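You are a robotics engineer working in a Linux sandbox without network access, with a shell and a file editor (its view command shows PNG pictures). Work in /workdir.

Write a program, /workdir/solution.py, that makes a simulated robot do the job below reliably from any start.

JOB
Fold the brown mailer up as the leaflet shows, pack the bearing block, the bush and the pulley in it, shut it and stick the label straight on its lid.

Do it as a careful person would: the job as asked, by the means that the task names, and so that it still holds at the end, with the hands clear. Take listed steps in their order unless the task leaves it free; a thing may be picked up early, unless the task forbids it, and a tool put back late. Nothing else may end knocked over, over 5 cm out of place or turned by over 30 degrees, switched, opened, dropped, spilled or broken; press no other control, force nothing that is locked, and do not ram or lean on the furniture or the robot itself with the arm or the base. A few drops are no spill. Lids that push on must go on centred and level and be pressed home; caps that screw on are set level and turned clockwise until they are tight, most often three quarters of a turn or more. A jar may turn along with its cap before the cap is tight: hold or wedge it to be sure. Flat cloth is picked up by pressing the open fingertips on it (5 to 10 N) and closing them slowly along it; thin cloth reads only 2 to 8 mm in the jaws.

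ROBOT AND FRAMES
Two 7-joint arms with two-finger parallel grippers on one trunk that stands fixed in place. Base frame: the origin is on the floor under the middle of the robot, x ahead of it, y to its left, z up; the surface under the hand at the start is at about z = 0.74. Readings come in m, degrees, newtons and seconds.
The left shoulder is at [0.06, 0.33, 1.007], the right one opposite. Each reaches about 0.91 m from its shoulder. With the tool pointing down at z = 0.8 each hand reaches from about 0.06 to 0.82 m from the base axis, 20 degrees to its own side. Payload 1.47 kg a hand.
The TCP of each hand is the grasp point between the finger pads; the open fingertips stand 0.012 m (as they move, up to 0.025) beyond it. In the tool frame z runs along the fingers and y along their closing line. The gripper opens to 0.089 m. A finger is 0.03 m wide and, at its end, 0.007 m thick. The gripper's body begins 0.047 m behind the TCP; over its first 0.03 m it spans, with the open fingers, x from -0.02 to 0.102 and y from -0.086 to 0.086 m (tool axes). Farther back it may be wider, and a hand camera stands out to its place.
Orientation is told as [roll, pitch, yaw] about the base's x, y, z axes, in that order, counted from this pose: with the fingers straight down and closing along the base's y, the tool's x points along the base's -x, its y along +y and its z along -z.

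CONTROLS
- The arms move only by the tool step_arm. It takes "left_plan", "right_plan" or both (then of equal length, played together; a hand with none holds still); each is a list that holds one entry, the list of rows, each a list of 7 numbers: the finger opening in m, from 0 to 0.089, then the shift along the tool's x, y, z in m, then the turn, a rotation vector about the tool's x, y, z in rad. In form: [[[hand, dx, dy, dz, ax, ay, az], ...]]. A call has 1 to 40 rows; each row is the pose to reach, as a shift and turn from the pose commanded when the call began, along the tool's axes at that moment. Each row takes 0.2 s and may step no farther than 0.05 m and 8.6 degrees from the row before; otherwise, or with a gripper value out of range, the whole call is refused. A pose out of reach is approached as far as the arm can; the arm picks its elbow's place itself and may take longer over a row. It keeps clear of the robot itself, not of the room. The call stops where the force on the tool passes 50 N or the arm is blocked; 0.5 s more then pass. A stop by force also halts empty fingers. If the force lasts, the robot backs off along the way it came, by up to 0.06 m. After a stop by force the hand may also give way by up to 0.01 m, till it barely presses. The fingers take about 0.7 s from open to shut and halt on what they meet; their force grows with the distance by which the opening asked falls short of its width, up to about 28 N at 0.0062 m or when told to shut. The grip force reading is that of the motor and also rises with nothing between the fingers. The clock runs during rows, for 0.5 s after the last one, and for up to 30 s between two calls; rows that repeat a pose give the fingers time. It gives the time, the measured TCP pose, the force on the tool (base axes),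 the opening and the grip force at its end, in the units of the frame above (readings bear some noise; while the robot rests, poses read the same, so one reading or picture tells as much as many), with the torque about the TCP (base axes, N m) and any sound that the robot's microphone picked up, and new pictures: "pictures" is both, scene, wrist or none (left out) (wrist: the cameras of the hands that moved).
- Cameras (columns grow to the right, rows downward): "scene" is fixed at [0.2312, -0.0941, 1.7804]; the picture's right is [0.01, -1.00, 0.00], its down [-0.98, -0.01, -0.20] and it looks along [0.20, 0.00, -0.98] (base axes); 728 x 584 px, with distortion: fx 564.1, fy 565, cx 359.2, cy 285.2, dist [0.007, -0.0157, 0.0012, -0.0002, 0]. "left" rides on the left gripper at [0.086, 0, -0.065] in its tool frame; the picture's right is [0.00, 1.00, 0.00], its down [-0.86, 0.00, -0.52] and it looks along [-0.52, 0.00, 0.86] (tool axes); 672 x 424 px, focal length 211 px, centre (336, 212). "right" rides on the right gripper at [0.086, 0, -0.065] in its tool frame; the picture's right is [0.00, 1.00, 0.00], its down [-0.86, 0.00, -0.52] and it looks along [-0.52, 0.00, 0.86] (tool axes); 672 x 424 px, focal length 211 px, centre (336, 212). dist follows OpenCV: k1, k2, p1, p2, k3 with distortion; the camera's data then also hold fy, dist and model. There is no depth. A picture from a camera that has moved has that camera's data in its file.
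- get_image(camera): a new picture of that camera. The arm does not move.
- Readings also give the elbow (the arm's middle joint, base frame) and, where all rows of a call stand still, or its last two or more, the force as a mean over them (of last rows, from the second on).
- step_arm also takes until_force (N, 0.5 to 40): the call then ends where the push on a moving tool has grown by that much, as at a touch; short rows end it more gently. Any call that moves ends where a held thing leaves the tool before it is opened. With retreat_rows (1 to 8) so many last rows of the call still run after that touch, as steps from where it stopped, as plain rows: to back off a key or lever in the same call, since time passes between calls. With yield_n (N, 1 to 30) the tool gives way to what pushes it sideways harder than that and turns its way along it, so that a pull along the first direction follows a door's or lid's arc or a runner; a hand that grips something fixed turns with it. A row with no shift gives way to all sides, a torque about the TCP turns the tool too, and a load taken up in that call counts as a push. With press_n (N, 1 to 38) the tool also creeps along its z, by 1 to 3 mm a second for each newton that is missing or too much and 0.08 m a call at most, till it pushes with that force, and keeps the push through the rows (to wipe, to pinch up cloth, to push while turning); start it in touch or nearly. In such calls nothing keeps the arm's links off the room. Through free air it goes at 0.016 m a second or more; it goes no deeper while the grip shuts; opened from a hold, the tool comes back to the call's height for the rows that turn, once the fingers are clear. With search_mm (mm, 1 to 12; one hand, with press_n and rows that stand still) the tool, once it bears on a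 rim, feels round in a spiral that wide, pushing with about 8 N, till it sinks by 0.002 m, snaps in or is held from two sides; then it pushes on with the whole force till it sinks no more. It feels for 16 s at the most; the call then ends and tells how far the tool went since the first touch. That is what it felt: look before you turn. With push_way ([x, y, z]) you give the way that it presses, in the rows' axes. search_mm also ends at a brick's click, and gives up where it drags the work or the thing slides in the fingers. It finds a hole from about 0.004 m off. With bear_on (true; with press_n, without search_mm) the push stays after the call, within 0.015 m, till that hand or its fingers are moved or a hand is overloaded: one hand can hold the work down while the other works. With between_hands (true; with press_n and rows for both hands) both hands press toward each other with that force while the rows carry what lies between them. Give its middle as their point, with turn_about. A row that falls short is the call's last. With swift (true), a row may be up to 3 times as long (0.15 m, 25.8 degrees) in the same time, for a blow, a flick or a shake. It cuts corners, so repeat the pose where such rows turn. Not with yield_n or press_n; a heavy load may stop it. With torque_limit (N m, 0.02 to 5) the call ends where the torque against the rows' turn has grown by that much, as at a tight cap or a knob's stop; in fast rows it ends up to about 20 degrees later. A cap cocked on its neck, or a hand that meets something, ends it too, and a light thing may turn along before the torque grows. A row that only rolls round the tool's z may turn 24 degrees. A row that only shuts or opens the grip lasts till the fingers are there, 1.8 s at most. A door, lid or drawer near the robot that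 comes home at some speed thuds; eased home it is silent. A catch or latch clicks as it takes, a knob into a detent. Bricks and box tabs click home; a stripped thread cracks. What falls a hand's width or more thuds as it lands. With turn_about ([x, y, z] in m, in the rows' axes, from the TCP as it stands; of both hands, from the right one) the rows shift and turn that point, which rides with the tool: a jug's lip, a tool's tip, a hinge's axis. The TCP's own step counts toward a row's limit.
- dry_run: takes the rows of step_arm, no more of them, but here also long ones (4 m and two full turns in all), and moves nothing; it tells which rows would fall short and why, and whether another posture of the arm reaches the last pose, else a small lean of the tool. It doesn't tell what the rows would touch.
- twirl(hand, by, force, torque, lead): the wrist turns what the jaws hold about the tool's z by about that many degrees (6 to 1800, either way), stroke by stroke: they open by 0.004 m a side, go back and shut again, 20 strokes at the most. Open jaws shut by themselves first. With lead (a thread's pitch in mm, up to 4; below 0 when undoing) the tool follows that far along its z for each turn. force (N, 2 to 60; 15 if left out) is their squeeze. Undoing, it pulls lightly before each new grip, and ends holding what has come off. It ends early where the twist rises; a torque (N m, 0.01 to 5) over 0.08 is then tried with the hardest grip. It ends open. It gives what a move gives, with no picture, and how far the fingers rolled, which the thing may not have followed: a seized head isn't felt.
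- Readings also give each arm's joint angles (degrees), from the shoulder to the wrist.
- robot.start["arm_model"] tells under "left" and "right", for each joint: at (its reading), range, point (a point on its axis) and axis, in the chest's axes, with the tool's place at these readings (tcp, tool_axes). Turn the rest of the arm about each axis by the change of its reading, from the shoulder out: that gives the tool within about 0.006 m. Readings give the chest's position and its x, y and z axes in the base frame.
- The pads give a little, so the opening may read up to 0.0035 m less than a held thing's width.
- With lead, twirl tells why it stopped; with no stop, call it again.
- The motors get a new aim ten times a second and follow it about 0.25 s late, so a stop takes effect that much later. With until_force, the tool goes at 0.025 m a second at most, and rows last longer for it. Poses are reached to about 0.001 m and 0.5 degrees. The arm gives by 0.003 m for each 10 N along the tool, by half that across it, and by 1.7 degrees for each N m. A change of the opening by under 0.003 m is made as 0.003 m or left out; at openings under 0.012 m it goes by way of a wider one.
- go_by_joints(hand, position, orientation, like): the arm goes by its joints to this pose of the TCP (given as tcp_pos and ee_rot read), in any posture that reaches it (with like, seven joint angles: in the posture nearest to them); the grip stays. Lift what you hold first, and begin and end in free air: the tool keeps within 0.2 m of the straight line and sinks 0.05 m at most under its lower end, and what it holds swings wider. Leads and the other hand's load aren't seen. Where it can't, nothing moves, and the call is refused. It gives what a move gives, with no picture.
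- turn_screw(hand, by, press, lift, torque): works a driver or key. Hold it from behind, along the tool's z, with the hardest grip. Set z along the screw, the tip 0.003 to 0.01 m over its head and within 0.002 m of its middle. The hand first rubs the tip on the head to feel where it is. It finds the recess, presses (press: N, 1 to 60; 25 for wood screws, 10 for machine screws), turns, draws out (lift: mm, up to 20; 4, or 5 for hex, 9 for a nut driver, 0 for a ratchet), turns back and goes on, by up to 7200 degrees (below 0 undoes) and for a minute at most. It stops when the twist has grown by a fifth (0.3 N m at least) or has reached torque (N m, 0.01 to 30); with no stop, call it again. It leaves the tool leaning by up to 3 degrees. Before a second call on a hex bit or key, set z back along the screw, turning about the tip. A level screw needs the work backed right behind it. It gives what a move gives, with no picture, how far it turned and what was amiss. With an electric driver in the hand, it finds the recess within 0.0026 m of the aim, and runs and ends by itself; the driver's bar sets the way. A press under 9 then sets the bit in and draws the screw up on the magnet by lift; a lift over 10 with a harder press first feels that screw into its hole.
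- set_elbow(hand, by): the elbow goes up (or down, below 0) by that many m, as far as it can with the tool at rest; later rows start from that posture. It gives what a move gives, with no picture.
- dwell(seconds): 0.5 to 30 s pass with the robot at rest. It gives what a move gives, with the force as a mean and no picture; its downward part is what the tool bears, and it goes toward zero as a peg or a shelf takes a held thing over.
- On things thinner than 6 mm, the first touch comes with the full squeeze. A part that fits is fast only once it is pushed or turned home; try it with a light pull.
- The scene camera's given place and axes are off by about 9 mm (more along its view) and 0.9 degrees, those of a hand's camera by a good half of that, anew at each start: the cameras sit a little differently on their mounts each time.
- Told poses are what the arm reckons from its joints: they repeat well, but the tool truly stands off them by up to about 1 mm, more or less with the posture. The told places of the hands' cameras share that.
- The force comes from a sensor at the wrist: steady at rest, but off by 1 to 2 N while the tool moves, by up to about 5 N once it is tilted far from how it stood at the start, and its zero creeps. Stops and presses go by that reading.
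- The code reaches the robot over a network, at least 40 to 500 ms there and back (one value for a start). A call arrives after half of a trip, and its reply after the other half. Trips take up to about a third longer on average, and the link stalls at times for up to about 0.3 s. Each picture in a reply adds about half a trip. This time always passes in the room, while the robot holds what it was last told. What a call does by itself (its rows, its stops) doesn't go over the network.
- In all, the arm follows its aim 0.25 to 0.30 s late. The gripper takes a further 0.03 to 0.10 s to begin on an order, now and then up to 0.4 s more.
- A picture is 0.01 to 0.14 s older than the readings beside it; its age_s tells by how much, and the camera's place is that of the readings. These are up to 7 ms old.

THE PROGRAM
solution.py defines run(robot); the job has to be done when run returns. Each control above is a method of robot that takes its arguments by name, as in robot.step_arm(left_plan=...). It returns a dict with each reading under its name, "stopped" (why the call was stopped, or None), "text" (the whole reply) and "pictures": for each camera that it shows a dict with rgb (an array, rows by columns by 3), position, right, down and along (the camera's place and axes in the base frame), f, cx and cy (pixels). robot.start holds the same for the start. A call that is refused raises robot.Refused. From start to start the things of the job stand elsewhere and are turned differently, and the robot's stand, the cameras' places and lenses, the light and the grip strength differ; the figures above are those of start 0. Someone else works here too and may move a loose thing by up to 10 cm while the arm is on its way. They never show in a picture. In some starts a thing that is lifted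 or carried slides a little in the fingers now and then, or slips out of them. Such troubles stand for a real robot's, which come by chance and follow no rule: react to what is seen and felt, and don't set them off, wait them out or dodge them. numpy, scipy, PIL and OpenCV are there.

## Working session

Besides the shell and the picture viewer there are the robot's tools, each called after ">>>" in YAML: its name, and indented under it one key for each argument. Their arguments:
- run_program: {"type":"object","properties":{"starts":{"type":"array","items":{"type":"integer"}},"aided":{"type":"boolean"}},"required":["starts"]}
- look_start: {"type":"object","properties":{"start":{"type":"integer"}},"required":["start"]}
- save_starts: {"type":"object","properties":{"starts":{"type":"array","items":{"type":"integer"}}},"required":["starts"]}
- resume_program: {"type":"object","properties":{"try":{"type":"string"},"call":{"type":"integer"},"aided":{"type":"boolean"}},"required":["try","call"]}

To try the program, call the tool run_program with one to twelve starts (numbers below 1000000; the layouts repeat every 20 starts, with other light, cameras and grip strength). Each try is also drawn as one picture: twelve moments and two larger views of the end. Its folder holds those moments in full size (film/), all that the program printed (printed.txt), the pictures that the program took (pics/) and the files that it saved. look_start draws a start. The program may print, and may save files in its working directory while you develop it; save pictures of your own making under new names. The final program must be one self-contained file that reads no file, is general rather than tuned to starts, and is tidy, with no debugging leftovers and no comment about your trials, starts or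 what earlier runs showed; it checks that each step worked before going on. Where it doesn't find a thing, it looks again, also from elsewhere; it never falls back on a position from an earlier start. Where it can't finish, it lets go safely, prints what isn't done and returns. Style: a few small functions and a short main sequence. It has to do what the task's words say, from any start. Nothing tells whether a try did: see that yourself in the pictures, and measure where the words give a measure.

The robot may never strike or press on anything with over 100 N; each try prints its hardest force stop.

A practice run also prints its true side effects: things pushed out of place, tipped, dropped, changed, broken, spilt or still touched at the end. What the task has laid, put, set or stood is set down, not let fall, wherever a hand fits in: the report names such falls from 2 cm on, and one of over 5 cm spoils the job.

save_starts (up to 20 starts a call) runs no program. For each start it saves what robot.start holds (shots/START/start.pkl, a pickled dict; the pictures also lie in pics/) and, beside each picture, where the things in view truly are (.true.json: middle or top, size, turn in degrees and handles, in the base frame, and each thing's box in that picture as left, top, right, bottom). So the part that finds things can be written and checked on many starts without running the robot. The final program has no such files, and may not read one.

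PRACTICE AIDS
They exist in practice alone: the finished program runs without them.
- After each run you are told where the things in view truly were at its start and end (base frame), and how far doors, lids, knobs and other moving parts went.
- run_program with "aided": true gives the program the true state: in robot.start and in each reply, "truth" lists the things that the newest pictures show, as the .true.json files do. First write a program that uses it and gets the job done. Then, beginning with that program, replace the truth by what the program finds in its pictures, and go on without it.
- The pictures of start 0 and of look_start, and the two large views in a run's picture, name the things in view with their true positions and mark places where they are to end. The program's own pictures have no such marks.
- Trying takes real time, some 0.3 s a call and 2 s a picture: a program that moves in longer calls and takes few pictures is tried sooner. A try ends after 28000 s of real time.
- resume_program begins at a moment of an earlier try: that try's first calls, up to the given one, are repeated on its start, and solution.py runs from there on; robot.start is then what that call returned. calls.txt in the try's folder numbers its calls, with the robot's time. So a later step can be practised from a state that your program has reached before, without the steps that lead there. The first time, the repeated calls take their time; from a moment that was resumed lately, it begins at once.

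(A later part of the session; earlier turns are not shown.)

```bash
cd /workdir; cat src/d_place.py src/e_fold.py
```

```text
# ---------------------------------------------------------------- trying a step till it has worked

def above(x, y):
    """A frame square to the robot, as near to this place as both hands easily come."""
    return Frame(np.clip(x, 400, 550), np.clip(y, -100, 150), 90)


def hover(hand, box, turn=OUTWARD, z=170):
    return above(*box.origin).stance(hand, 200, -20, z, turn, opening=89)


def stand_back(rig, box, turn=OUTWARD):
    """Take both hands off the mailer, the one that bears least first, to where they see it."""
    for hand in sorted(rig.hands, key=lambda hand: hand.force()[2]):
        if hand.stance[2] < TABLE + 100:
            hand.back_off()
    rig.together({hand: np.r_[hover(hand, box, turn)[:6], hand.stance[6]] for hand in rig.hands},
                 {hand: hover(hand, box, turn) for hand in rig.hands})
    for hand in rig.hands:
        if hand.astray():
            with suppress(Trouble):
                hand.jump(hand.stance)
        hand.tare()


def inspect(rig, box, worked=()):
    """Stand back and find the mailer, from other places and in a wider search if need be."""
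    for turn, search in ((OUTWARD, 36), (AHEAD, 36), (OUTWARD, 180), (AHEAD, 180)):
        try:
            stand_back(rig, box, turn)
        except Trouble as trouble:
            print(f'stand back: {trouble}')
            continue
        if box.locate(look(*rig.hands), worked, search):
            return
    raise Trouble('lost sight of the mailer')


def insist(rig, box, what, work, flaps=(), done=None, tries=5):
    """Do some work on these flaps and look at the outcome, until it is done (or, with no such test, has met no trouble)."""
    for _ in range(tries):
        smooth = True
        try:
            work()
        except Trouble as trouble:
            print(f'{what}: {trouble}')
            smooth = False
        inspect(rig, box, flaps)
        if done() if done else smooth:
            return
    raise Trouble(f'could not {what}')


def moved(box, *hands, worked=()):
    """Look at the mailer again. Tells whether it no longer lies where it was seen."""
    before = box.pose[:3].copy()
    box.locate(look(*hands), worked)
    return np.linalg.norm((box.pose[:3] - before) * (1, 1, 2)) > 7


def confirm(box, *hands, worked=()):
    if moved(box, *hands, worked=worked):
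        raise Trouble('the mailer has moved')


# ---------------------------------------------------------------- finding the things

HUB = (0.0, 37.0)  # middle of the smallest circle round the blank


def survey(rig):
    """Find the blank, and true the hands' cameras on it."""
    views = [View(hand, rig.reply['pictures'][hand.name]) for hand in rig.hands]
    box = Mailer(500, 0, 0)
    box.seek(views, 200, 180)
    for height in (210, 260, 190):
        middle = above(*box.point(*HUB)[:2])
        for turn in (AHEAD, OUTWARD):
            rig.together({hand: middle.stance(hand, 150, 0, height, turn, opening=89) for hand in rig.hands})
            views += look(*rig.hands)
        box.seek(views[-4:], 200, 180)
        if min(fit_edges(box, views, np.r_[20, 20, 5, box.pose[3:]], rig.hands)) > 0.6:
            return box, views
        views = []
    raise Trouble('could not find the mailer')


def scout(hand, what, find):
    """Look for a thing from several places over the hand's side of the table."""
    for x, y, turn in ((450, 330, AHEAD), (560, 250, AHEAD), (420, 430, INWARD), (480, 330, OUTWARD), (450, 220, INWARD)):
        hand.go(hand.shifted(z=TABLE + 260 - hand.stance[2]), Frame(x, 0, 90).stance(hand, y, 0, 260, turn, opening=89), rest=2)
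        found = find(look(hand))
        if found:
            return found
    raise Trouble(f'could not find the {what}')


# ---------------------------------------------------------------- bringing the blank into place

def course(box, goal, pivot):
    """Small steps that take the blank to the pivot, turn it there and take it on to the goal."""
    turn = wrap(goal.yaw - box.yaw)
    marks = [np.r_[box.point(*HUB)[:2], 0]] + [np.r_[pivot, 0], np.r_[pivot, turn]] * int(abs(turn) > 15)
    marks.append(np.r_[goal.point(*HUB)[:2], turn])
    steps = [marks[0]]
    for start, end in zip(marks, marks[1:]):
        steps += list(np.linspace(start, end, int(np.linalg.norm((end - start) * (1, 1, 3)) / 9) + 2)[1:])
    return [Mailer(*(step[:2] - turned(HUB, box.yaw + step[2])), box.yaw + step[2]) for step in steps]


def drag(rig, box, place):
    """Press a hand on the middle of the blank and draw it toward a place."""
    def stance(xy, z, force=0):
        return hand.pushing(Frame(*xy, 90).stance(hand, 0, 0, z, AHEAD, opening=40), force)

    hub = box.point(*HUB)[:2]
    hand, other = sorted(rig.hands, key=lambda hand: hand.side * hub[1])
    other.go(hover(other, Frame(*min(hub, place, key=lambda xy: other.side * xy[1]), 90), z=200))
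    hand.go(stance(hub, 130), stance(hub, 14), rest=1)
    confirm(box, other)
    hand.go((stance(hub, 3, 10), 5), (stance(place, 3, 10), 12), rest=1)
    box.pose[:2] += 0.8 * (place - hub)


def slide(rig, box, steps, pivot, edge):
    """Take the blank along its course as far as one grip allows.

    The closed hands stand in opposite corners between an ear and a side flap, lower where these hang over the table's edge.
    """
    way = np.copysign(1, steps[-1].yaw - box.yaw)
    flip = 180 * (abs(wrap(box.yaw - 90 - 20 * way)) > 90)

    def corners(step, gap=0.0, z=0.5):
        frame = Frame(*step.origin, step.yaw + flip)
        stances = {hand: frame.stance(hand, 154 + gap, hand.side * way * (72 + gap), z, AHEAD, (-12, 0)) for hand in rig.hands}
        return {hand: stance - vec(0, 0, np.interp(edge - stance[0], (30, 80), (0, 3)), 0, 0, 0, 0) for hand, stance in stances.items()}

    def at_ease(step):
        leans = [np.hypot(*stance[4:6]) for stance in corners(step).values()]
        return max(leans) < 17 and way * wrap(step.yaw + flip - 90) < 118

    steps = list(takewhile(at_ease, steps))
    if len(steps) < 2:
        return drag(rig, box, pivot)
    rig.together(corners(box, 12, 130), corners(box, 12, 14))
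    confirm(box, *rig.hands)
    rig.together((corners(box, 12), 4), (corners(box), 4), *[corners(step) for step in steps + steps[-1:] * 3], corners(steps[-1], 4, 3))
    box.pose[:3] = steps[-1].pose[:3]


def make_room(rig, parts, steps, views):
    """Set aside the parts that lie in the way of the blank or of the hands round it."""
    taken = [step.solids()[..., :2].reshape(-1, 2) for step in steps]
    taken.append([steps[-1].point(270, y)[:2] for y in (-170, 140)])
    hull = cv2.convexHull(np.concatenate(taken).astype('f4'))
    bare = cv2.erode((plan_of(views, 0, lambda view: view.bare) > 0.5).astype('u1'), np.ones((55, 55)))
    spots = [spot for spot in PLAN[::5, ::5][bare[::5, ::5] > 0] if spot[0] < 640 and spot[1] > steps[-1].origin[1]
             and cv2.pointPolygonTest(hull, tuple(spot), True) < -70]
    for name, part in parts.items():
        if cv2.pointPolygonTest(hull, tuple(part.origin), True) > -55:
            def cost(spot):
                nearest = min(np.linalg.norm(spot - other.origin) for other in parts.values() if other is not part)
                return np.linalg.norm(spot - part.origin) + 20 * max(105 - nearest, 0)

            if spots:
                set_aside(rig.left, parts, name, Frame(*min(spots, key=cost), 90))


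def prepare(rig):
    """Find everything and bring the blank before the robot, lid toward it, with room to work."""
    box, views = survey(rig)
    edge = find_edge(views[-2:])
    label = find_label(views, edge) or scout(rig.right, 'label', lambda views: find_label(views, edge))
    parts = {name: find_part(views, name) or scout(rig.left, name, lambda views: find_part(views, name)) for name in PARTS}
    feeder_side = max(label.point(x, y)[1] for x in (-60, 60) for y in (33, -110))
    goal = Frame(np.clip(470, edge + 125, edge + 245), max(feeder_side + 320, -10), 90)
    pivot = vec(np.clip(420, edge + 70, edge + 205), max(feeder_side + 270, 0))
    make_room(rig, parts, course(box, goal, pivot), views)
    insist(rig, box, 'slide the blank into place', lambda: slide(rig, box, course(box, goal, pivot), pivot, edge), [],
           lambda: np.abs(goal.local(box.origin)).max() < 15 and abs(wrap(box.yaw - goal.yaw)) < 4, tries=8)
    return box, parts, label, edge


# ---------------------------------------------------------------- standing the front and back walls and their ears

def hold(hand, box, x, y, turn, lean, opening, force, brace=(0, 0), worked=()):
    """Press the card down at a place, braced against the other hand's push."""
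    hand.go(*[box.stance(hand, x, y, z, turn, lean, opening) for z in (110, 14)], rest=2)
    hand.tare()
    hand.go(box.stance(hand, x, y, 2.5, turn, lean, opening), step=6)
    hand.bear(box.direction(hand, *brace) + vec(0, 0, force), 4)
    confirm(box, hand.rig.other(hand), worked=worked)


def lever(hand, box, stance, outward, force, angle, follow=1.0, step=49):
    """Lift a flap by the friction of the fingertips on its edge; stance(lift, out, up) follows that edge."""
    def push(lift):
        return force * (heading(lift)[0] * box.direction(hand, *outward) + vec(0, 0, heading(lift)[1]))

    hand.go(stance(0, 7, 90), stance(0, 7, 10), rest=2)
    hand.tare()
    hand.go((stance(0, 7, 0), 6), (stance(0, 0, 0), 2.5))
    hand.bear(push(0) + vec(0, 0, 1.8), 0.12 * force + 0.4)
    offset = hand.stance[:3] - stance(0, 0, 0)[:3] + hand.give(push(0))
    hand.go(*[stance(lift, 0, 0) + np.r_[offset - hand.give(push(follow * lift)), 0, 0, 0, 0]
              for lift in np.linspace(0, angle, int(angle / 10.5) + 2)[1:]], step=step)
    hand.go(stance(angle, 4, 4), stance(angle, 18, 10))


def pry(hand, box, crease, force, angle):
    """Lift the front edge of the blank about a crease, so that the crease keeps a first bend."""
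    def stance(lift, out, up):
        reach, z = (117 + crease) * heading(lift)
        return box.stance(hand, 32, crease - reach - 7 - out, z + up - 0.7, OUTWARD)

    hand.go(box.stance(hand, 120, -130, 130, OUTWARD))
    lever(hand, box, stance, (0, -1), force, angle)
    hand.go(box.stance(hand, 150, -110, 190, OUTWARD), hover(hand, box), rest=2)


def swing(length, angle):
    """Fingertip place (outward from the crease, height) that holds a wall at an angle."""
    cos, sin = heading(angle)
    if angle <= 90:
        return length * cos + 1.5 * sin + 13, max(2.0, length * sin - np.interp(angle, (45, 80), (30, 15)))
    proud = 1.5 + max(0.0, 6 * sin + 9 * cos)
    return (length - 15) * cos + proud * sin + 7, 1.5 + (length - 15) * sin - proud * cos


def sweep(hand, box, way, start, touch):
    """Swing the front (way -1) or back wall (way 1) as far over as it goes, and hold it there till the crease has set.

    touch(angle) tells at which x and how far from the crease the fingertips push.
    """
    def stance(angle, out=0.0, up=0.0):
        x, length = touch(angle)
        reach, z = swing(length, angle)
        return box.stance(hand, x, way * (54 + reach + out), z + up, OUTWARD, (12, 0))

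    def arc(first, last):
        return [stance(angle) for angle in np.linspace(first, last, int(abs(last - first) / 9) + 2)]

    hand.go(box.stance(hand, 210, way * (54 + swing(touch(start)[1], start)[0]), 150, OUTWARD),
            stance(start, 15, 70), stance(start, 15, 12), (stance(start, 8), 10), *arc(start, 135), (stance(153), 5), step=30)
    hand.rig.order(hand.rig.robot.dwell, seconds=20)
    hand.go(*arc(144, 72), stance(72, 15), stance(72, 15, 40), box.stance(hand, 220, way * 90, 170, OUTWARD), step=35)


def fold_ear(hand, box, way):
    """Swing the ear of the front (way -1) or back wall (way 1) right round to that wall, on the hand's own side."""
    def stance(x, y, z=9):
        return box.stance(hand, x, way * y, z, AHEAD, (50, 0))

    hand.go(stance(190, 82, 90), stance(160, 82, 20), (stance(134, 82), 20),
            *[(stance(x, y), 15) for x, y in ((132, 62), (125, 46), (113, 33), (98, 23), (80, 20), (66, 25), (62, 31))], rest=2)
    hand.go(stance(66, 24), stance(90, 20), stance(120, 20, 30), stance(170, 20, 90), step=25)


def stand_walls(rig, box):
    worker, holder = rig.left, rig.right

    def start_creases():
        if box[BACK] < 8:
            hold(holder, box, -15, 90, OUTWARD, (8, 6), 16, 30, (0, 3))
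            pry(worker, box, 54, 8, 72)
            box.bent([BACK], 20)
            holder.back_off()
        hold(holder, box, -8, 30, OUTWARD, (8, 5), 10, 31, (0, 7), [BACK])
        if box[BACK] < 8:
            raise Trouble('the back wall kept no bend')
        if box[FRONT] < 15:
            pry(worker, box, -54, 15, 68)
            box.bent([FRONT], 30)

    def stand(flap, way, touch):
        def work():
            hold(holder, box, 187, 0, OUTWARD, (8, 0), 66, 28, worked=[flap])
            sweep(worker, box, way, max(box[flap] - 10, 14), touch)
            box.bent([flap], 82)

        insist(rig, box, f'stand the {flap[0]}', work, [flap], lambda: box[flap] >= 72)

    insist(rig, box, 'start the creases', start_creases, [BACK, FRONT], lambda: box[BACK] >= 12 and box[FRONT] >= 15)
    stand(BACK, 1, lambda angle: [np.interp(angle, (108, 135), ends) for ends in ((110, 55), (158, 63))])
    stand(FRONT, -1, lambda angle: (-60, 63))


def fold_ears(rig, box, hand):
    ears = {1: ('back ear', hand.side), -1: ('front ear', hand.side)}

    def work():
        hold(rig.other(hand), box, 35, -6, AHEAD, (8, 0), 20, 30)
        for way, ear in ears.items():
            fold_ear(hand, box, way)
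            box.bent([ear], 88)

    insist(rig, box, 'fold the ears in', work, ears.values(), lambda: min(box[ear] for ear in ears.values()) >= 60)


# ---------------------------------------------------------------- rolling the side walls in

def lift_flap(hand, box):
    """Bend the end of the side flap up, so that a finger fits under it."""
    def stance(lift, out, up):
        reach, z = 64.3 * heading(lift)
        return box.padded(hand, 166 + reach + out, z + up + 0.6, 24, 10, 1)

    hand.go(box.stance(hand, 240, 0, 120, AHEAD, opening=24))
    lever(hand, box, stance, (1, 0), 8, 54, 0.6, 12)
    hand.go(stance(0, 30, 60))


def roll_side(hand, box):
    """Raise the side flap from below, roll its end over the ears and take it between the fingers."""
    def outer(x, z, opening=36, lean=20):
        return box.padded(hand, x, z, opening, lean, 1)

    def rising(angle, radius=109):
        return outer(*(vec(98.3, 1.5) + radius * heading(angle)))

    def over(angle, opening, lean):
        return outer(*(vec(96.5, 71.3) + 47 * heading(angle)), opening, lean)

    def inner(x, z, lean=0):
        return box.padded(hand, x, z, 102.5 - x, lean, -1)

    hand.go(outer(240, 70), outer(236, 6), rest=1)
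    hand.go((rising(2, 125), 5), *[(rising(angle, radius), 10) for angle, radius in ((10, 121), (20, 117), (30, 113), (45, 109))],
            *[(rising(angle), 14) for angle in (55, 65, 75, 85, 95, 108)], rest=2)
    hand.go(over(150, 36, 25), over(175, 36, 30), over(175, 0, 30), outer(52, 76, 0, 0),
            inner(51, 77, -3), inner(50, 55), inner(60, 37), step=10, rest=2)


def raise_side(hand, box):
    """Push a half-rolled side flap upright again and take it between the fingers."""
    def outer(angle, opening=75, lean=45, radius=45):
        return box.padded(hand, *(vec(101, 1.5) + radius * heading(angle)), opening, lean, 1)

    hand.go(outer(45, radius=170), outer(14, radius=125), outer(18, radius=95), rest=1)
    hand.go(*[outer(angle) for angle in (40, 55, 70, 80, 90)], outer(90, 58, 25), outer(90, 51, 0),
            box.padded(hand, 102.5, 37, 42.5, 0, 1), step=10, rest=2)


def draw_walls(hand, box):
    """Pull the front and back walls upright, so that their ears fit under a side wall's top.

    The fingers press on the tips of the ears on the hand's own side, and close as these go down.
    """
    def stance(z, opening, lean, force=0):
        return hand.pushing(box.centred(hand, 98, 1, z, OUTWARD, (0, lean), opening), force)

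    hand.go(stance(130, 46, -10), stance(90, 46, -8), rest=2)
    confirm(box, hand.rig.other(hand))
    hand.go(stance(90, 46, -8), stance(70, 46, -3), rest=2)
    hand.tare()
    for way in ((61, 46, -3, 3), (59, 39, -4, 6), (57, 32, -5, 9), (55, 25, -6, 12), (52, 18, -7, 17)):
        hand.go(stance(*way), rest=2)
    if hand.force()[2] < 8:
        raise Trouble('the fingers lost the ears')
    hand.back_off()
    hand.go(box.stance(hand, 110, -20, 120, AHEAD, opening=20))


def astride(hand, box, inner, outer, z, force=0, y=26):
    """The stance with a finger on either side of a side wall, leaning away from the lid."""
    return hand.pushing(box.stance(hand, (inner + outer) / 2, y, z, AHEAD, (0, -32), outer - inner), force)


def squeeze(hand, box, *ways, step=6):
    hand.go(*[astride(hand, box, *way) for way in ways], step=step, rest=2)


def flatten_side(hand, box):
    """Press the top of the side wall down over the ears."""
    squeeze(hand, box, (64, 101, 30, 0, 16), (70, 101, 19), (78, 101, 18))
    squeeze(hand, box, (78, 101, 13, 15), (68, 105, 10, 20), (66, 105, 9, 22))
    squeeze(hand, box, (67, 103, 14), (72, 101, 18))


def seat_side(hand, box):
    """Press the inner wall home until its tabs click. They meet their slots only within a millimetre, so several gaps are tried."""
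    for gap in (9, 10, 8, 9.5, 11, 7):
        pinch = 95 - gap / 2, 95 + gap / 2
        squeeze(hand, box, (84, 104, 19))
        squeeze(hand, box, (*pinch, 16))
        squeeze(hand, box, (*pinch, 12, 8), (*pinch, 10, 22), step=1.5)
        if hand.force()[2] < 12:
            raise Trouble('the side wall is not between the fingers')
        if hand.rig.clicks < 2:
            squeeze(hand, box, (88, 102, 10, 20), (88, 102, 12, 8), (*pinch, 10, 24), step=1.5)
        if hand.rig.clicks >= 2:
            return squeeze(hand, box, (88, 102, 9, 24))
    raise Trouble('the tabs did not click')


def hold_wall(hand, box):
    """Hold the mailer down by its finished side wall."""
    hand.go(box.stance(hand, 150, -10, 130, AHEAD, opening=45),
            *[astride(hand, box, *way) for way in ((70, 115, 90), (78, 108, 24), (92, 98.5, 20))], rest=1)
    hand.go(astride(hand, box, 92, 98.5, 8, 12), step=6, rest=2)
    confirm(box, hand.rig.other(hand))


def close_side(rig, box, hand, first):
    holder = rig.other(hand)
    flaps, ears = side_flaps(hand.side), [('front ear', hand.side), ('back ear', hand.side)]

    def work():
        if first:
            draw_walls(holder, box)
            hold(holder, box, 35, -6, AHEAD, (8, 0), 20, 30)
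        else:
            hold_wall(holder, box)
        outer, ridge, inner = box.pose[places(flaps)]
        if outer > 15:
            raise_side(hand, box)
        else:
            if outer + ridge + inner < 25:
                lift_flap(hand, box)
            box.bent(flaps, 50)
            roll_side(hand, box)
        try:
            flatten_side(hand, box)
            seat_side(hand, box)
        finally:  # a wall that is not locked would spring open and wedge between the fingers
            hand.go(np.r_[hand.measured()[:6], 40] + vec(0, 0, 8, 0, 0, 0, 0), hand.shifted(z=TABLE + 45 - hand.stance[2], opening=89), step=8)
        box.bent(flaps + ears + [FRONT, BACK], 90)

    rig.clicks = 0
    insist(rig, box, 'lock a side wall', work, flaps[:1] + [FRONT, BACK] * first, lambda: rig.clicks >= 2 and box[flaps[0]] > 80)
    box.locked(flaps + ears + [FRONT, BACK] * (not first))


def fold(rig, box):
    stand_walls(rig, box)
    for hand in rig.hands:
        fold_ears(rig, box, hand)
    close_side(rig, box, rig.left, first=True)
    close_side(rig, box, rig.right, first=False)
```

```bash
cd /workdir; cat src/f_pack.py src/g_lid.py src/h_label.py src/i_main.py
```

```text
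# ---------------------------------------------------------------- handling the parts

PARTS = {  # colour, width in the jaws, where along it they grip, their place in the mailer and their lean there
    'bearing block': ('blue', 38, -9, (50, -6), (-9, -5)),
    'bush': ('brass', 31, 0, (0, 23), (0, -18)),
    'pulley': ('red', 49, 0, (-45, -9), (9, -3)),
}
GRIP_HEIGHT = 4.5


def grip_frame(parts, name):
    """The frame to grip a part in: across the block, and for a round part clear of its neighbours."""
    part = parts[name]
    if name == 'bearing block':
        return part

    def room(frame):
        return min(75, *[np.linalg.norm(frame.point(x, 0)[:2] - other.origin)
                         for x in (-45, 45) for other in parts.values() if other is not part])

    return max((Frame(*part.origin, yaw) for yaw in (90, 60, 120, 30, 150, 0)), key=room)


def pick(hand, parts, name):
    """Find a part where it now lies, grip it and lift it clear of the others."""
    _, width, along, _, lean = PARTS[name]

    def stance(z, opening=width + 30):
        return grip_frame(parts, name).stance(hand, 0, along, z, AHEAD, (0, lean[1]), opening)

    for _ in range(7):
        hand.go(hand.shifted(z=max(0, TABLE + 120 - hand.stance[2])), stance(120, 89), rest=2)
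        expected = parts[name]
        parts[name] = find_part(look(hand), name) or scout(hand, name, lambda views: find_part(views, name))
        if np.linalg.norm(parts[name].origin - expected.origin) > 20:
            continue
        hand.go(stance(60), stance(26), rest=1)
        if hand.go(stance(GRIP_HEIGHT), step=6, until_force=5):
            continue
        hand.go(hand.shifted(opening=width - 9))
        if hand.holds():
            hand.go(hand.shifted(z=30), step=15, rest=1)
        if hand.holds():
            return
        hand.go(hand.shifted(opening=width + 30))
    raise Trouble(f'could not pick up the {name}')


def set_down(hand, stance):
    """Lower what the hand holds until it touches, and let go; stance(z, opening) is the way down."""
    hand.go(stance(GRIP_HEIGHT + 14, hand.stance[6]), step=20, rest=1)
    if not hand.holds():
        raise Trouble('it slipped out')
    hand.go(stance(GRIP_HEIGHT - 2, hand.stance[6]), step=4, until_force=3)
    hand.go(hand.shifted(opening=hand.opening() + 7))
    hand.go(stance(60, hand.stance[6]), stance(100, hand.stance[6]))


def set_on_table(hand, name, spot, height):
    """Carry a part at this height to a spot on the table and set it down."""
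    _, _, along, _, lean = PARTS[name]

    def stance(z, opening):
        return spot.stance(hand, 0, along, z, AHEAD, (0, lean[1]), opening)

    hand.go(hand.shifted(z=max(0, TABLE + height - hand.stance[2])), stance(height, hand.stance[6]), step=30)
    set_down(hand, stance)


def set_aside(hand, parts, name, spot):
    for _ in range(4):
        pick(hand, parts, name)
        try:
            set_on_table(hand, name, spot, 30)
            parts[name] = spot
            return
        except Trouble as trouble:
            print(f'set the {name} aside: {trouble}')
            if hand.holds():
                return set_on_table(hand, name, grip_frame(parts, name), 30)
            parts[name] = Frame(*(parts[name].origin + spot.origin) / 2, 90)
    raise Trouble(f'could not set the {name} aside')


def packed(rig, box, parts, name):
    """Look into the mailer for a part."""
    rig.left.go(box.stance(rig.left, 60, -30, 170, OUTWARD, opening=89), rest=2)
    part = find_part(look(*rig.hands), name, 14)
    parts[name] = part or parts[name]
    return part is not None and (np.abs(box.local(part.origin)) < (85, 50)).all()


def pack_part(rig, box, parts, name):
    hand = rig.left
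    _, width, _, (x, y), lean = PARTS[name]

    def stance(z, opening):
        return box.stance(hand, x + lean[0] * z / 114, y - max(z - 75, 0), z + 3, AHEAD, lean, opening)

    def work():
        hand.go(hover(hand, box, AHEAD, 140))
        pick(hand, parts, name)
        try:
            hand.go(*[box.stance(hand, 175, y - 25, z, AHEAD, (0, lean[1]), width - 9) for z in (35, 85)], step=30)
            for _ in range(3):
                hand.go(stance(80, width - 9), step=30, rest=1)
                if not moved(box, rig.right):
                    break
            set_down(hand, stance)
        finally:
            if hand.holds():
                set_on_table(hand, name, grip_frame(parts, name), 85)

    insist(rig, box, f'pack the {name}', work, [], lambda: packed(rig, box, parts, name), tries=7)


def pack(rig, box, parts):
    for name in PARTS:
        pack_part(rig, box, parts, name)
    for name in PARTS:
        if not packed(rig, box, parts, name):
            pack_part(rig, box, parts, name)


# ---------------------------------------------------------------- shutting the lid

def hold_top(hand, box):
    """Hold the mailer down by the top of a side wall, clear of the lid and its wings."""
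    def stance(z, force=0):
        return hand.pushing(box.padded(hand, 96.5, z, 24, 40, -1), force)

    hand.go(box.stance(hand, 200, 0, 150, AHEAD, (20, 0), 24), box.stance(hand, 150, 0, 110, AHEAD, (40, 0), 24), stance(76), rest=1)
    hand.go(stance(66), stance(65.5, 20), step=5, rest=2)
    confirm(box, hand.rig.other(hand))


def bend_tuck(hand, box):
    """Take the tuck between the fingers from the side and turn it forward about its crease."""
    def stance(angle, x=62, opening=5):
        cos, sin = heading(angle)
        return box.centred(hand, x, 52 - 33 * sin, 169 + 33 * cos, INWARD + angle, (90, 0), opening)

    hand.go(hover(hand, box, INWARD, 220), stance(0, 150, 36), stance(0, 62, 36), stance(0), rest=2)
    hand.go(*[stance(angle) for angle in np.linspace(0, 120, 16)[1:]], rest=2)
    hand.go(*[stance(angle) for angle in np.linspace(120, 63, 5)[1:]], stance(63, 62, 24), stance(63, 170, 24))


def bend_wing(hand, box):
    """Push the wing round from behind and pinch it flat against the lid."""
    def stance(angle, out=0.0, behind=0.0):
        cos, sin = heading(angle)
        pad = 52.5 - 40 * sin + 1.5 * cos + np.interp(angle, (0, 40, 80, 100, 150, 180), (13, 8, 7, 0, 0, 2))
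        opening = np.interp(angle, (100, 150, 180), (56, 27, 0))
        return box.centred(hand, 93 + 40 * cos + 1.5 * sin + out, pad + opening / 2 + behind, 108 + out / 2, INWARD, (60, 0), opening)

    hand.go(hover(hand, box, INWARD, 200), stance(0, 60, 12), stance(0, 0, 12), rest=1)
    hand.go(*[stance(angle) for angle in np.linspace(0, 180, 21)], step=12, rest=2)
    hand.go(*[stance(angle) for angle in (150, 130, 110, 90, 75)], stance(75, 70), step=25)


def on_lid(lid, along, under):
    """Where (y, z) a point of the lid is, counted from its crease, when it is shut by this angle."""
    cos, sin = heading(lid)
    return vec(54 - along * sin - under * cos, 64.5 + along * cos - under * sin)


def close_lid(hand, box):
    """Bring the lid down with one finger, pinch the tuck in behind the front wall with the other and press it home."""
    def behind(lid, lean, opening, up=0.0):
        y, z = on_lid(lid, 76.5, -1.5 - up) + opening / 2 * heading(lean) * (-1, 1)
        return box.centred(hand, 0, y, z, OUTWARD, (0, lean), opening)

    def pinch(lid, tuck):
        cos, sin = heading(tuck)
        gap = on_lid(lid, 104.5 + 30 * cos + 1.5 * sin, 30 * sin - 1.5 * cos) - on_lid(lid, 76.5, -1.5)
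        return behind(lid, np.degrees(np.arctan2(gap[1], -gap[0])), np.linalg.norm(gap))

    start = behind(np.clip(box[LID] - 5, 0, 45), 20, 89, 8)
    hand.go(hover(hand, box, OUTWARD, 245), start + vec(0, 0, 90, 0, 0, 0, 0), start, rest=1)
    for ways in ([behind(lid, 20, 89) for lid in np.linspace(np.clip(box[LID] - 5, 0, 45), 50, 6)],
                 [behind(50, 20, 60)] + [pinch(50, tuck) for tuck in (60, 75, 90, 102, 112)],
                 [pinch(56, 112), pinch(62, 111), pinch(67, 107)],
                 [behind(68, 10, 50), behind(75, 20, 45, 1), behind(82, 20, 45, 2)],
                 [behind(90, 20, 45, 2), behind(93, 20, 45, 2)]):
        hand.go(*ways, step=10, rest=2)
    hand.go(behind(90, 20, 45, 60), step=20)


def shut(rig, box):
    def bend(hand, flap, work, angle, least):
        def step():
            hold_top(rig.other(hand), box)
            box.bent([flap], angle)
            work(hand, box)

        insist(rig, box, f'bend the {flap[0]}', step, [flap], lambda: box[flap] >= least)

    def close():
        hold_top(rig.right, box)
        close_lid(rig.left, box)
        box.bent([LID, TUCK], 90)

    bend(rig.right, TUCK, bend_tuck, 60, 40)
    for hand in (rig.right, rig.left):
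        bend(hand, ('wing', hand.side), bend_wing, 93, 78)
    insist(rig, box, 'shut the lid', close, [LID, TUCK], lambda: box[LID] > 85 and box[TUCK] > 80)
    box.locked(list(box.loose))


# ---------------------------------------------------------------- the label

LID_TOP = 65.5
LABEL_PLACE = 18.5  # along the mailer
PINCH = (25.0, 27.5)  # where the fingertips take the label: toward the hand's side, and toward its foot
LABEL_LEAN = 55.0


def label_hand(rig, label):
    """The hand whose wrist is most at ease at its end of the label."""
    def strain(hand):
        return abs(np.linalg.norm(label.point(-hand.side * 246, 28, 247) - np.r_[hand.shoulder, 1007]) - 480)

    return min(rig.hands, key=strain)


def take_label(rig, label, edge):
    """Pinch the label by the corner that stands out over the feeder, and peel it off. Gives the hand that has it."""
    def stance(x, z, opening=0, y=PINCH[1]):
        return label.centred(hand, x, y, z, AHEAD, (LABEL_LEAN, 0), opening)

    rig.right.go(label.stance(rig.right, 0, 10, 190, AHEAD, opening=89), rest=2)
    label.pose = (find_label(look(rig.right), edge) or scout(rig.right, 'label', lambda views: find_label(views, edge))).pose
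    hand = label_hand(rig, label)
    if hand is rig.left:
        rig.right.go(Frame(430, label.origin[1], 90).stance(rig.right, 240, 0, 220, OUTWARD, opening=89))
    hand.go(stance(70, 190, 30), stance(70, 115, 30), rest=2)
    if not Label(*label.pose).fits(look(hand)):
        raise Trouble('the label is not where it was seen')
    hand.go(stance(70, 82, 30), (stance(PINCH[0], 75, 30), 12), rest=2)
    hand.go(stance(PINCH[0], 75, 12), stance(PINCH[0], 82, 6), step=3, rest=1)
    hand.go(stance(PINCH[0], 82))
    hand.go((stance(PINCH[0], 90), 3), (stance(PINCH[0], 110, 0, 35), 5), (stance(PINCH[0], 170, 0, 35), 15))
    return hand


def over_lid(hand, aim, angle, out=0.0, up=0.0, opening=0):
    """The stance that holds the label at an angle, with its far edge on the lid."""
    x, z = vec(-45, LID_TOP) + 68 * heading(angle)
    return aim.centred(hand, x + out, PINCH[1], z + up, AHEAD, (LABEL_LEAN, 0), opening)


def aim_label(hand, box):
    """Carry the label over the lid and see how it sits in the fingers. Gives the frame to lay it by."""
    other = hand.rig.other(hand)
    for _ in range(3):
        aim = Frame(*box.point(LABEL_PLACE, 0)[:2], box.yaw)
        hand.go(over_lid(hand, aim, 55, up=50), step=20)
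        other.go(box.stance(other, 115 + hand.side * LABEL_PLACE, 10, 185, AHEAD, opening=89))
        hand.go(over_lid(hand, aim, 55, up=12), step=10, rest=2)
        if not moved(box, other):
            break
    x, z = vec(-45, LID_TOP + 12) + 68 * heading(55) - PINCH[0] * heading(90 - LABEL_LEAN)
    expected = aim.point(-hand.side * x, 0)[:2]
    held = Label(*expected, aim.yaw, z, hand.side * (LABEL_LEAN - 90))
    if not held.fits(look(other), (2, 8)):
        raise Trouble('the label is not in the fingers')
    return Frame(*(box.point(LABEL_PLACE, 0)[:2] + expected - held.origin), box.yaw + aim.yaw - held.yaw)


def lay_label(hand, box):
    """Land the label's far edge on the lid, pin it with the other hand and lay the rest down."""
    other, aim = hand.rig.other(hand), aim_label(hand, box)

    def pin(z):
        return box.stance(other, 33 + hand.side * LABEL_PLACE, 0, z, AHEAD, (10, 0))

    hand.go((over_lid(hand, aim, 55), 10), *[over_lid(hand, aim, angle) for angle in (40, 28, 18)], step=4, rest=1)
    other.go(pin(130), pin(LID_TOP + 12), rest=1)
    other.go(pin(LID_TOP - 6), step=3, until_force=6)
    other.go(other.shifted(z=-2), step=2)
    hand.go(over_lid(hand, aim, 8), step=4, rest=1)
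    hand.go(over_lid(hand, aim, 9, opening=10), rest=1)
    hand.go(over_lid(hand, aim, 9, 40, 8, 10), step=4)
    hand.go(box.stance(hand, 150, 0, 140, AHEAD, (LABEL_LEAN, 0), 10))


def laid_label(rig, box):
    """The label as it lies on the lid, or None."""
    views = look(*rig.hands)
    white = PLAN[(plan_of(views, LID_TOP, lambda view: view.bare) > 0.5) & (np.abs(box.local(PLAN)) < (82, 46)).all(-1)]
    if len(white) < 400:
        return None
    middle, _, angle = cv2.minAreaRect(white.astype('f4'))
    label = Label(*middle, box.yaw + wrap(angle - box.yaw, 90), LID_TOP, 0)
    return label if label.fits(views) else None


def press_label(hand, box):
    """Press the label on all over."""
    def stance(x, y, z):
        return label.stance(hand, x, y, z, AHEAD)

    label = laid_label(hand.rig, box)
    if not label:
        raise Trouble('the label is not seen on the lid')
    hand.go(stance(33, -16, 130), stance(33, -16, LID_TOP + 20), rest=1)
    confirm(box, hand.rig.other(hand))
    for x in (33, 16, 0, -16, -33):
        for y in (-16, 16):
            hand.go(stance(x, y, LID_TOP + 12), rest=1)
            if not hand.go(stance(x, y, LID_TOP - 8), step=3, until_force=6):
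                raise Trouble('the lid is not under the fingers')
            hand.go(stance(x, y, LID_TOP + 12))


def stick_label(rig, box, label, edge):
    insist(rig, box, 'lay the label on the lid', lambda: lay_label(take_label(rig, label, edge), box), [], lambda: laid_label(rig, box), tries=4)
    insist(rig, box, 'press the label on', lambda: press_label(rig.left, box))
    label = laid_label(rig, box)
    if not label or abs(wrap(label.yaw - box.yaw)) > 5 or np.linalg.norm(box.local(label.origin) - (LABEL_PLACE, 0)) > 12:
        raise Trouble('the label does not lie straight in its place')


# ---------------------------------------------------------------- the job

def let_go(rig):
    """Take both hands off whatever they touch and lift them clear."""
    for hand in rig.hands:
        with suppress(Trouble):
            hand.back_off()
            hand.go(hand.shifted(z=max(0, TABLE + 200 - hand.stance[2])))


def run(robot):
    rig = Rig(robot)
    undone = ['fold the mailer', 'pack the parts', 'shut the lid', 'stick the label on']
    try:
        box, parts, label, edge = prepare(rig)
        fold(rig, box)
        undone.pop(0)
        pack(rig, box, parts)
        undone.pop(0)
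        shut(rig, box)
        undone.pop(0)
        stick_label(rig, box, label, edge)
        print('The mailer is folded, packed, shut and labelled.')
    except Trouble as trouble:
        let_go(rig)
        print(f'Gave up: {trouble}. Not done: {", ".join(undone)}.')
```

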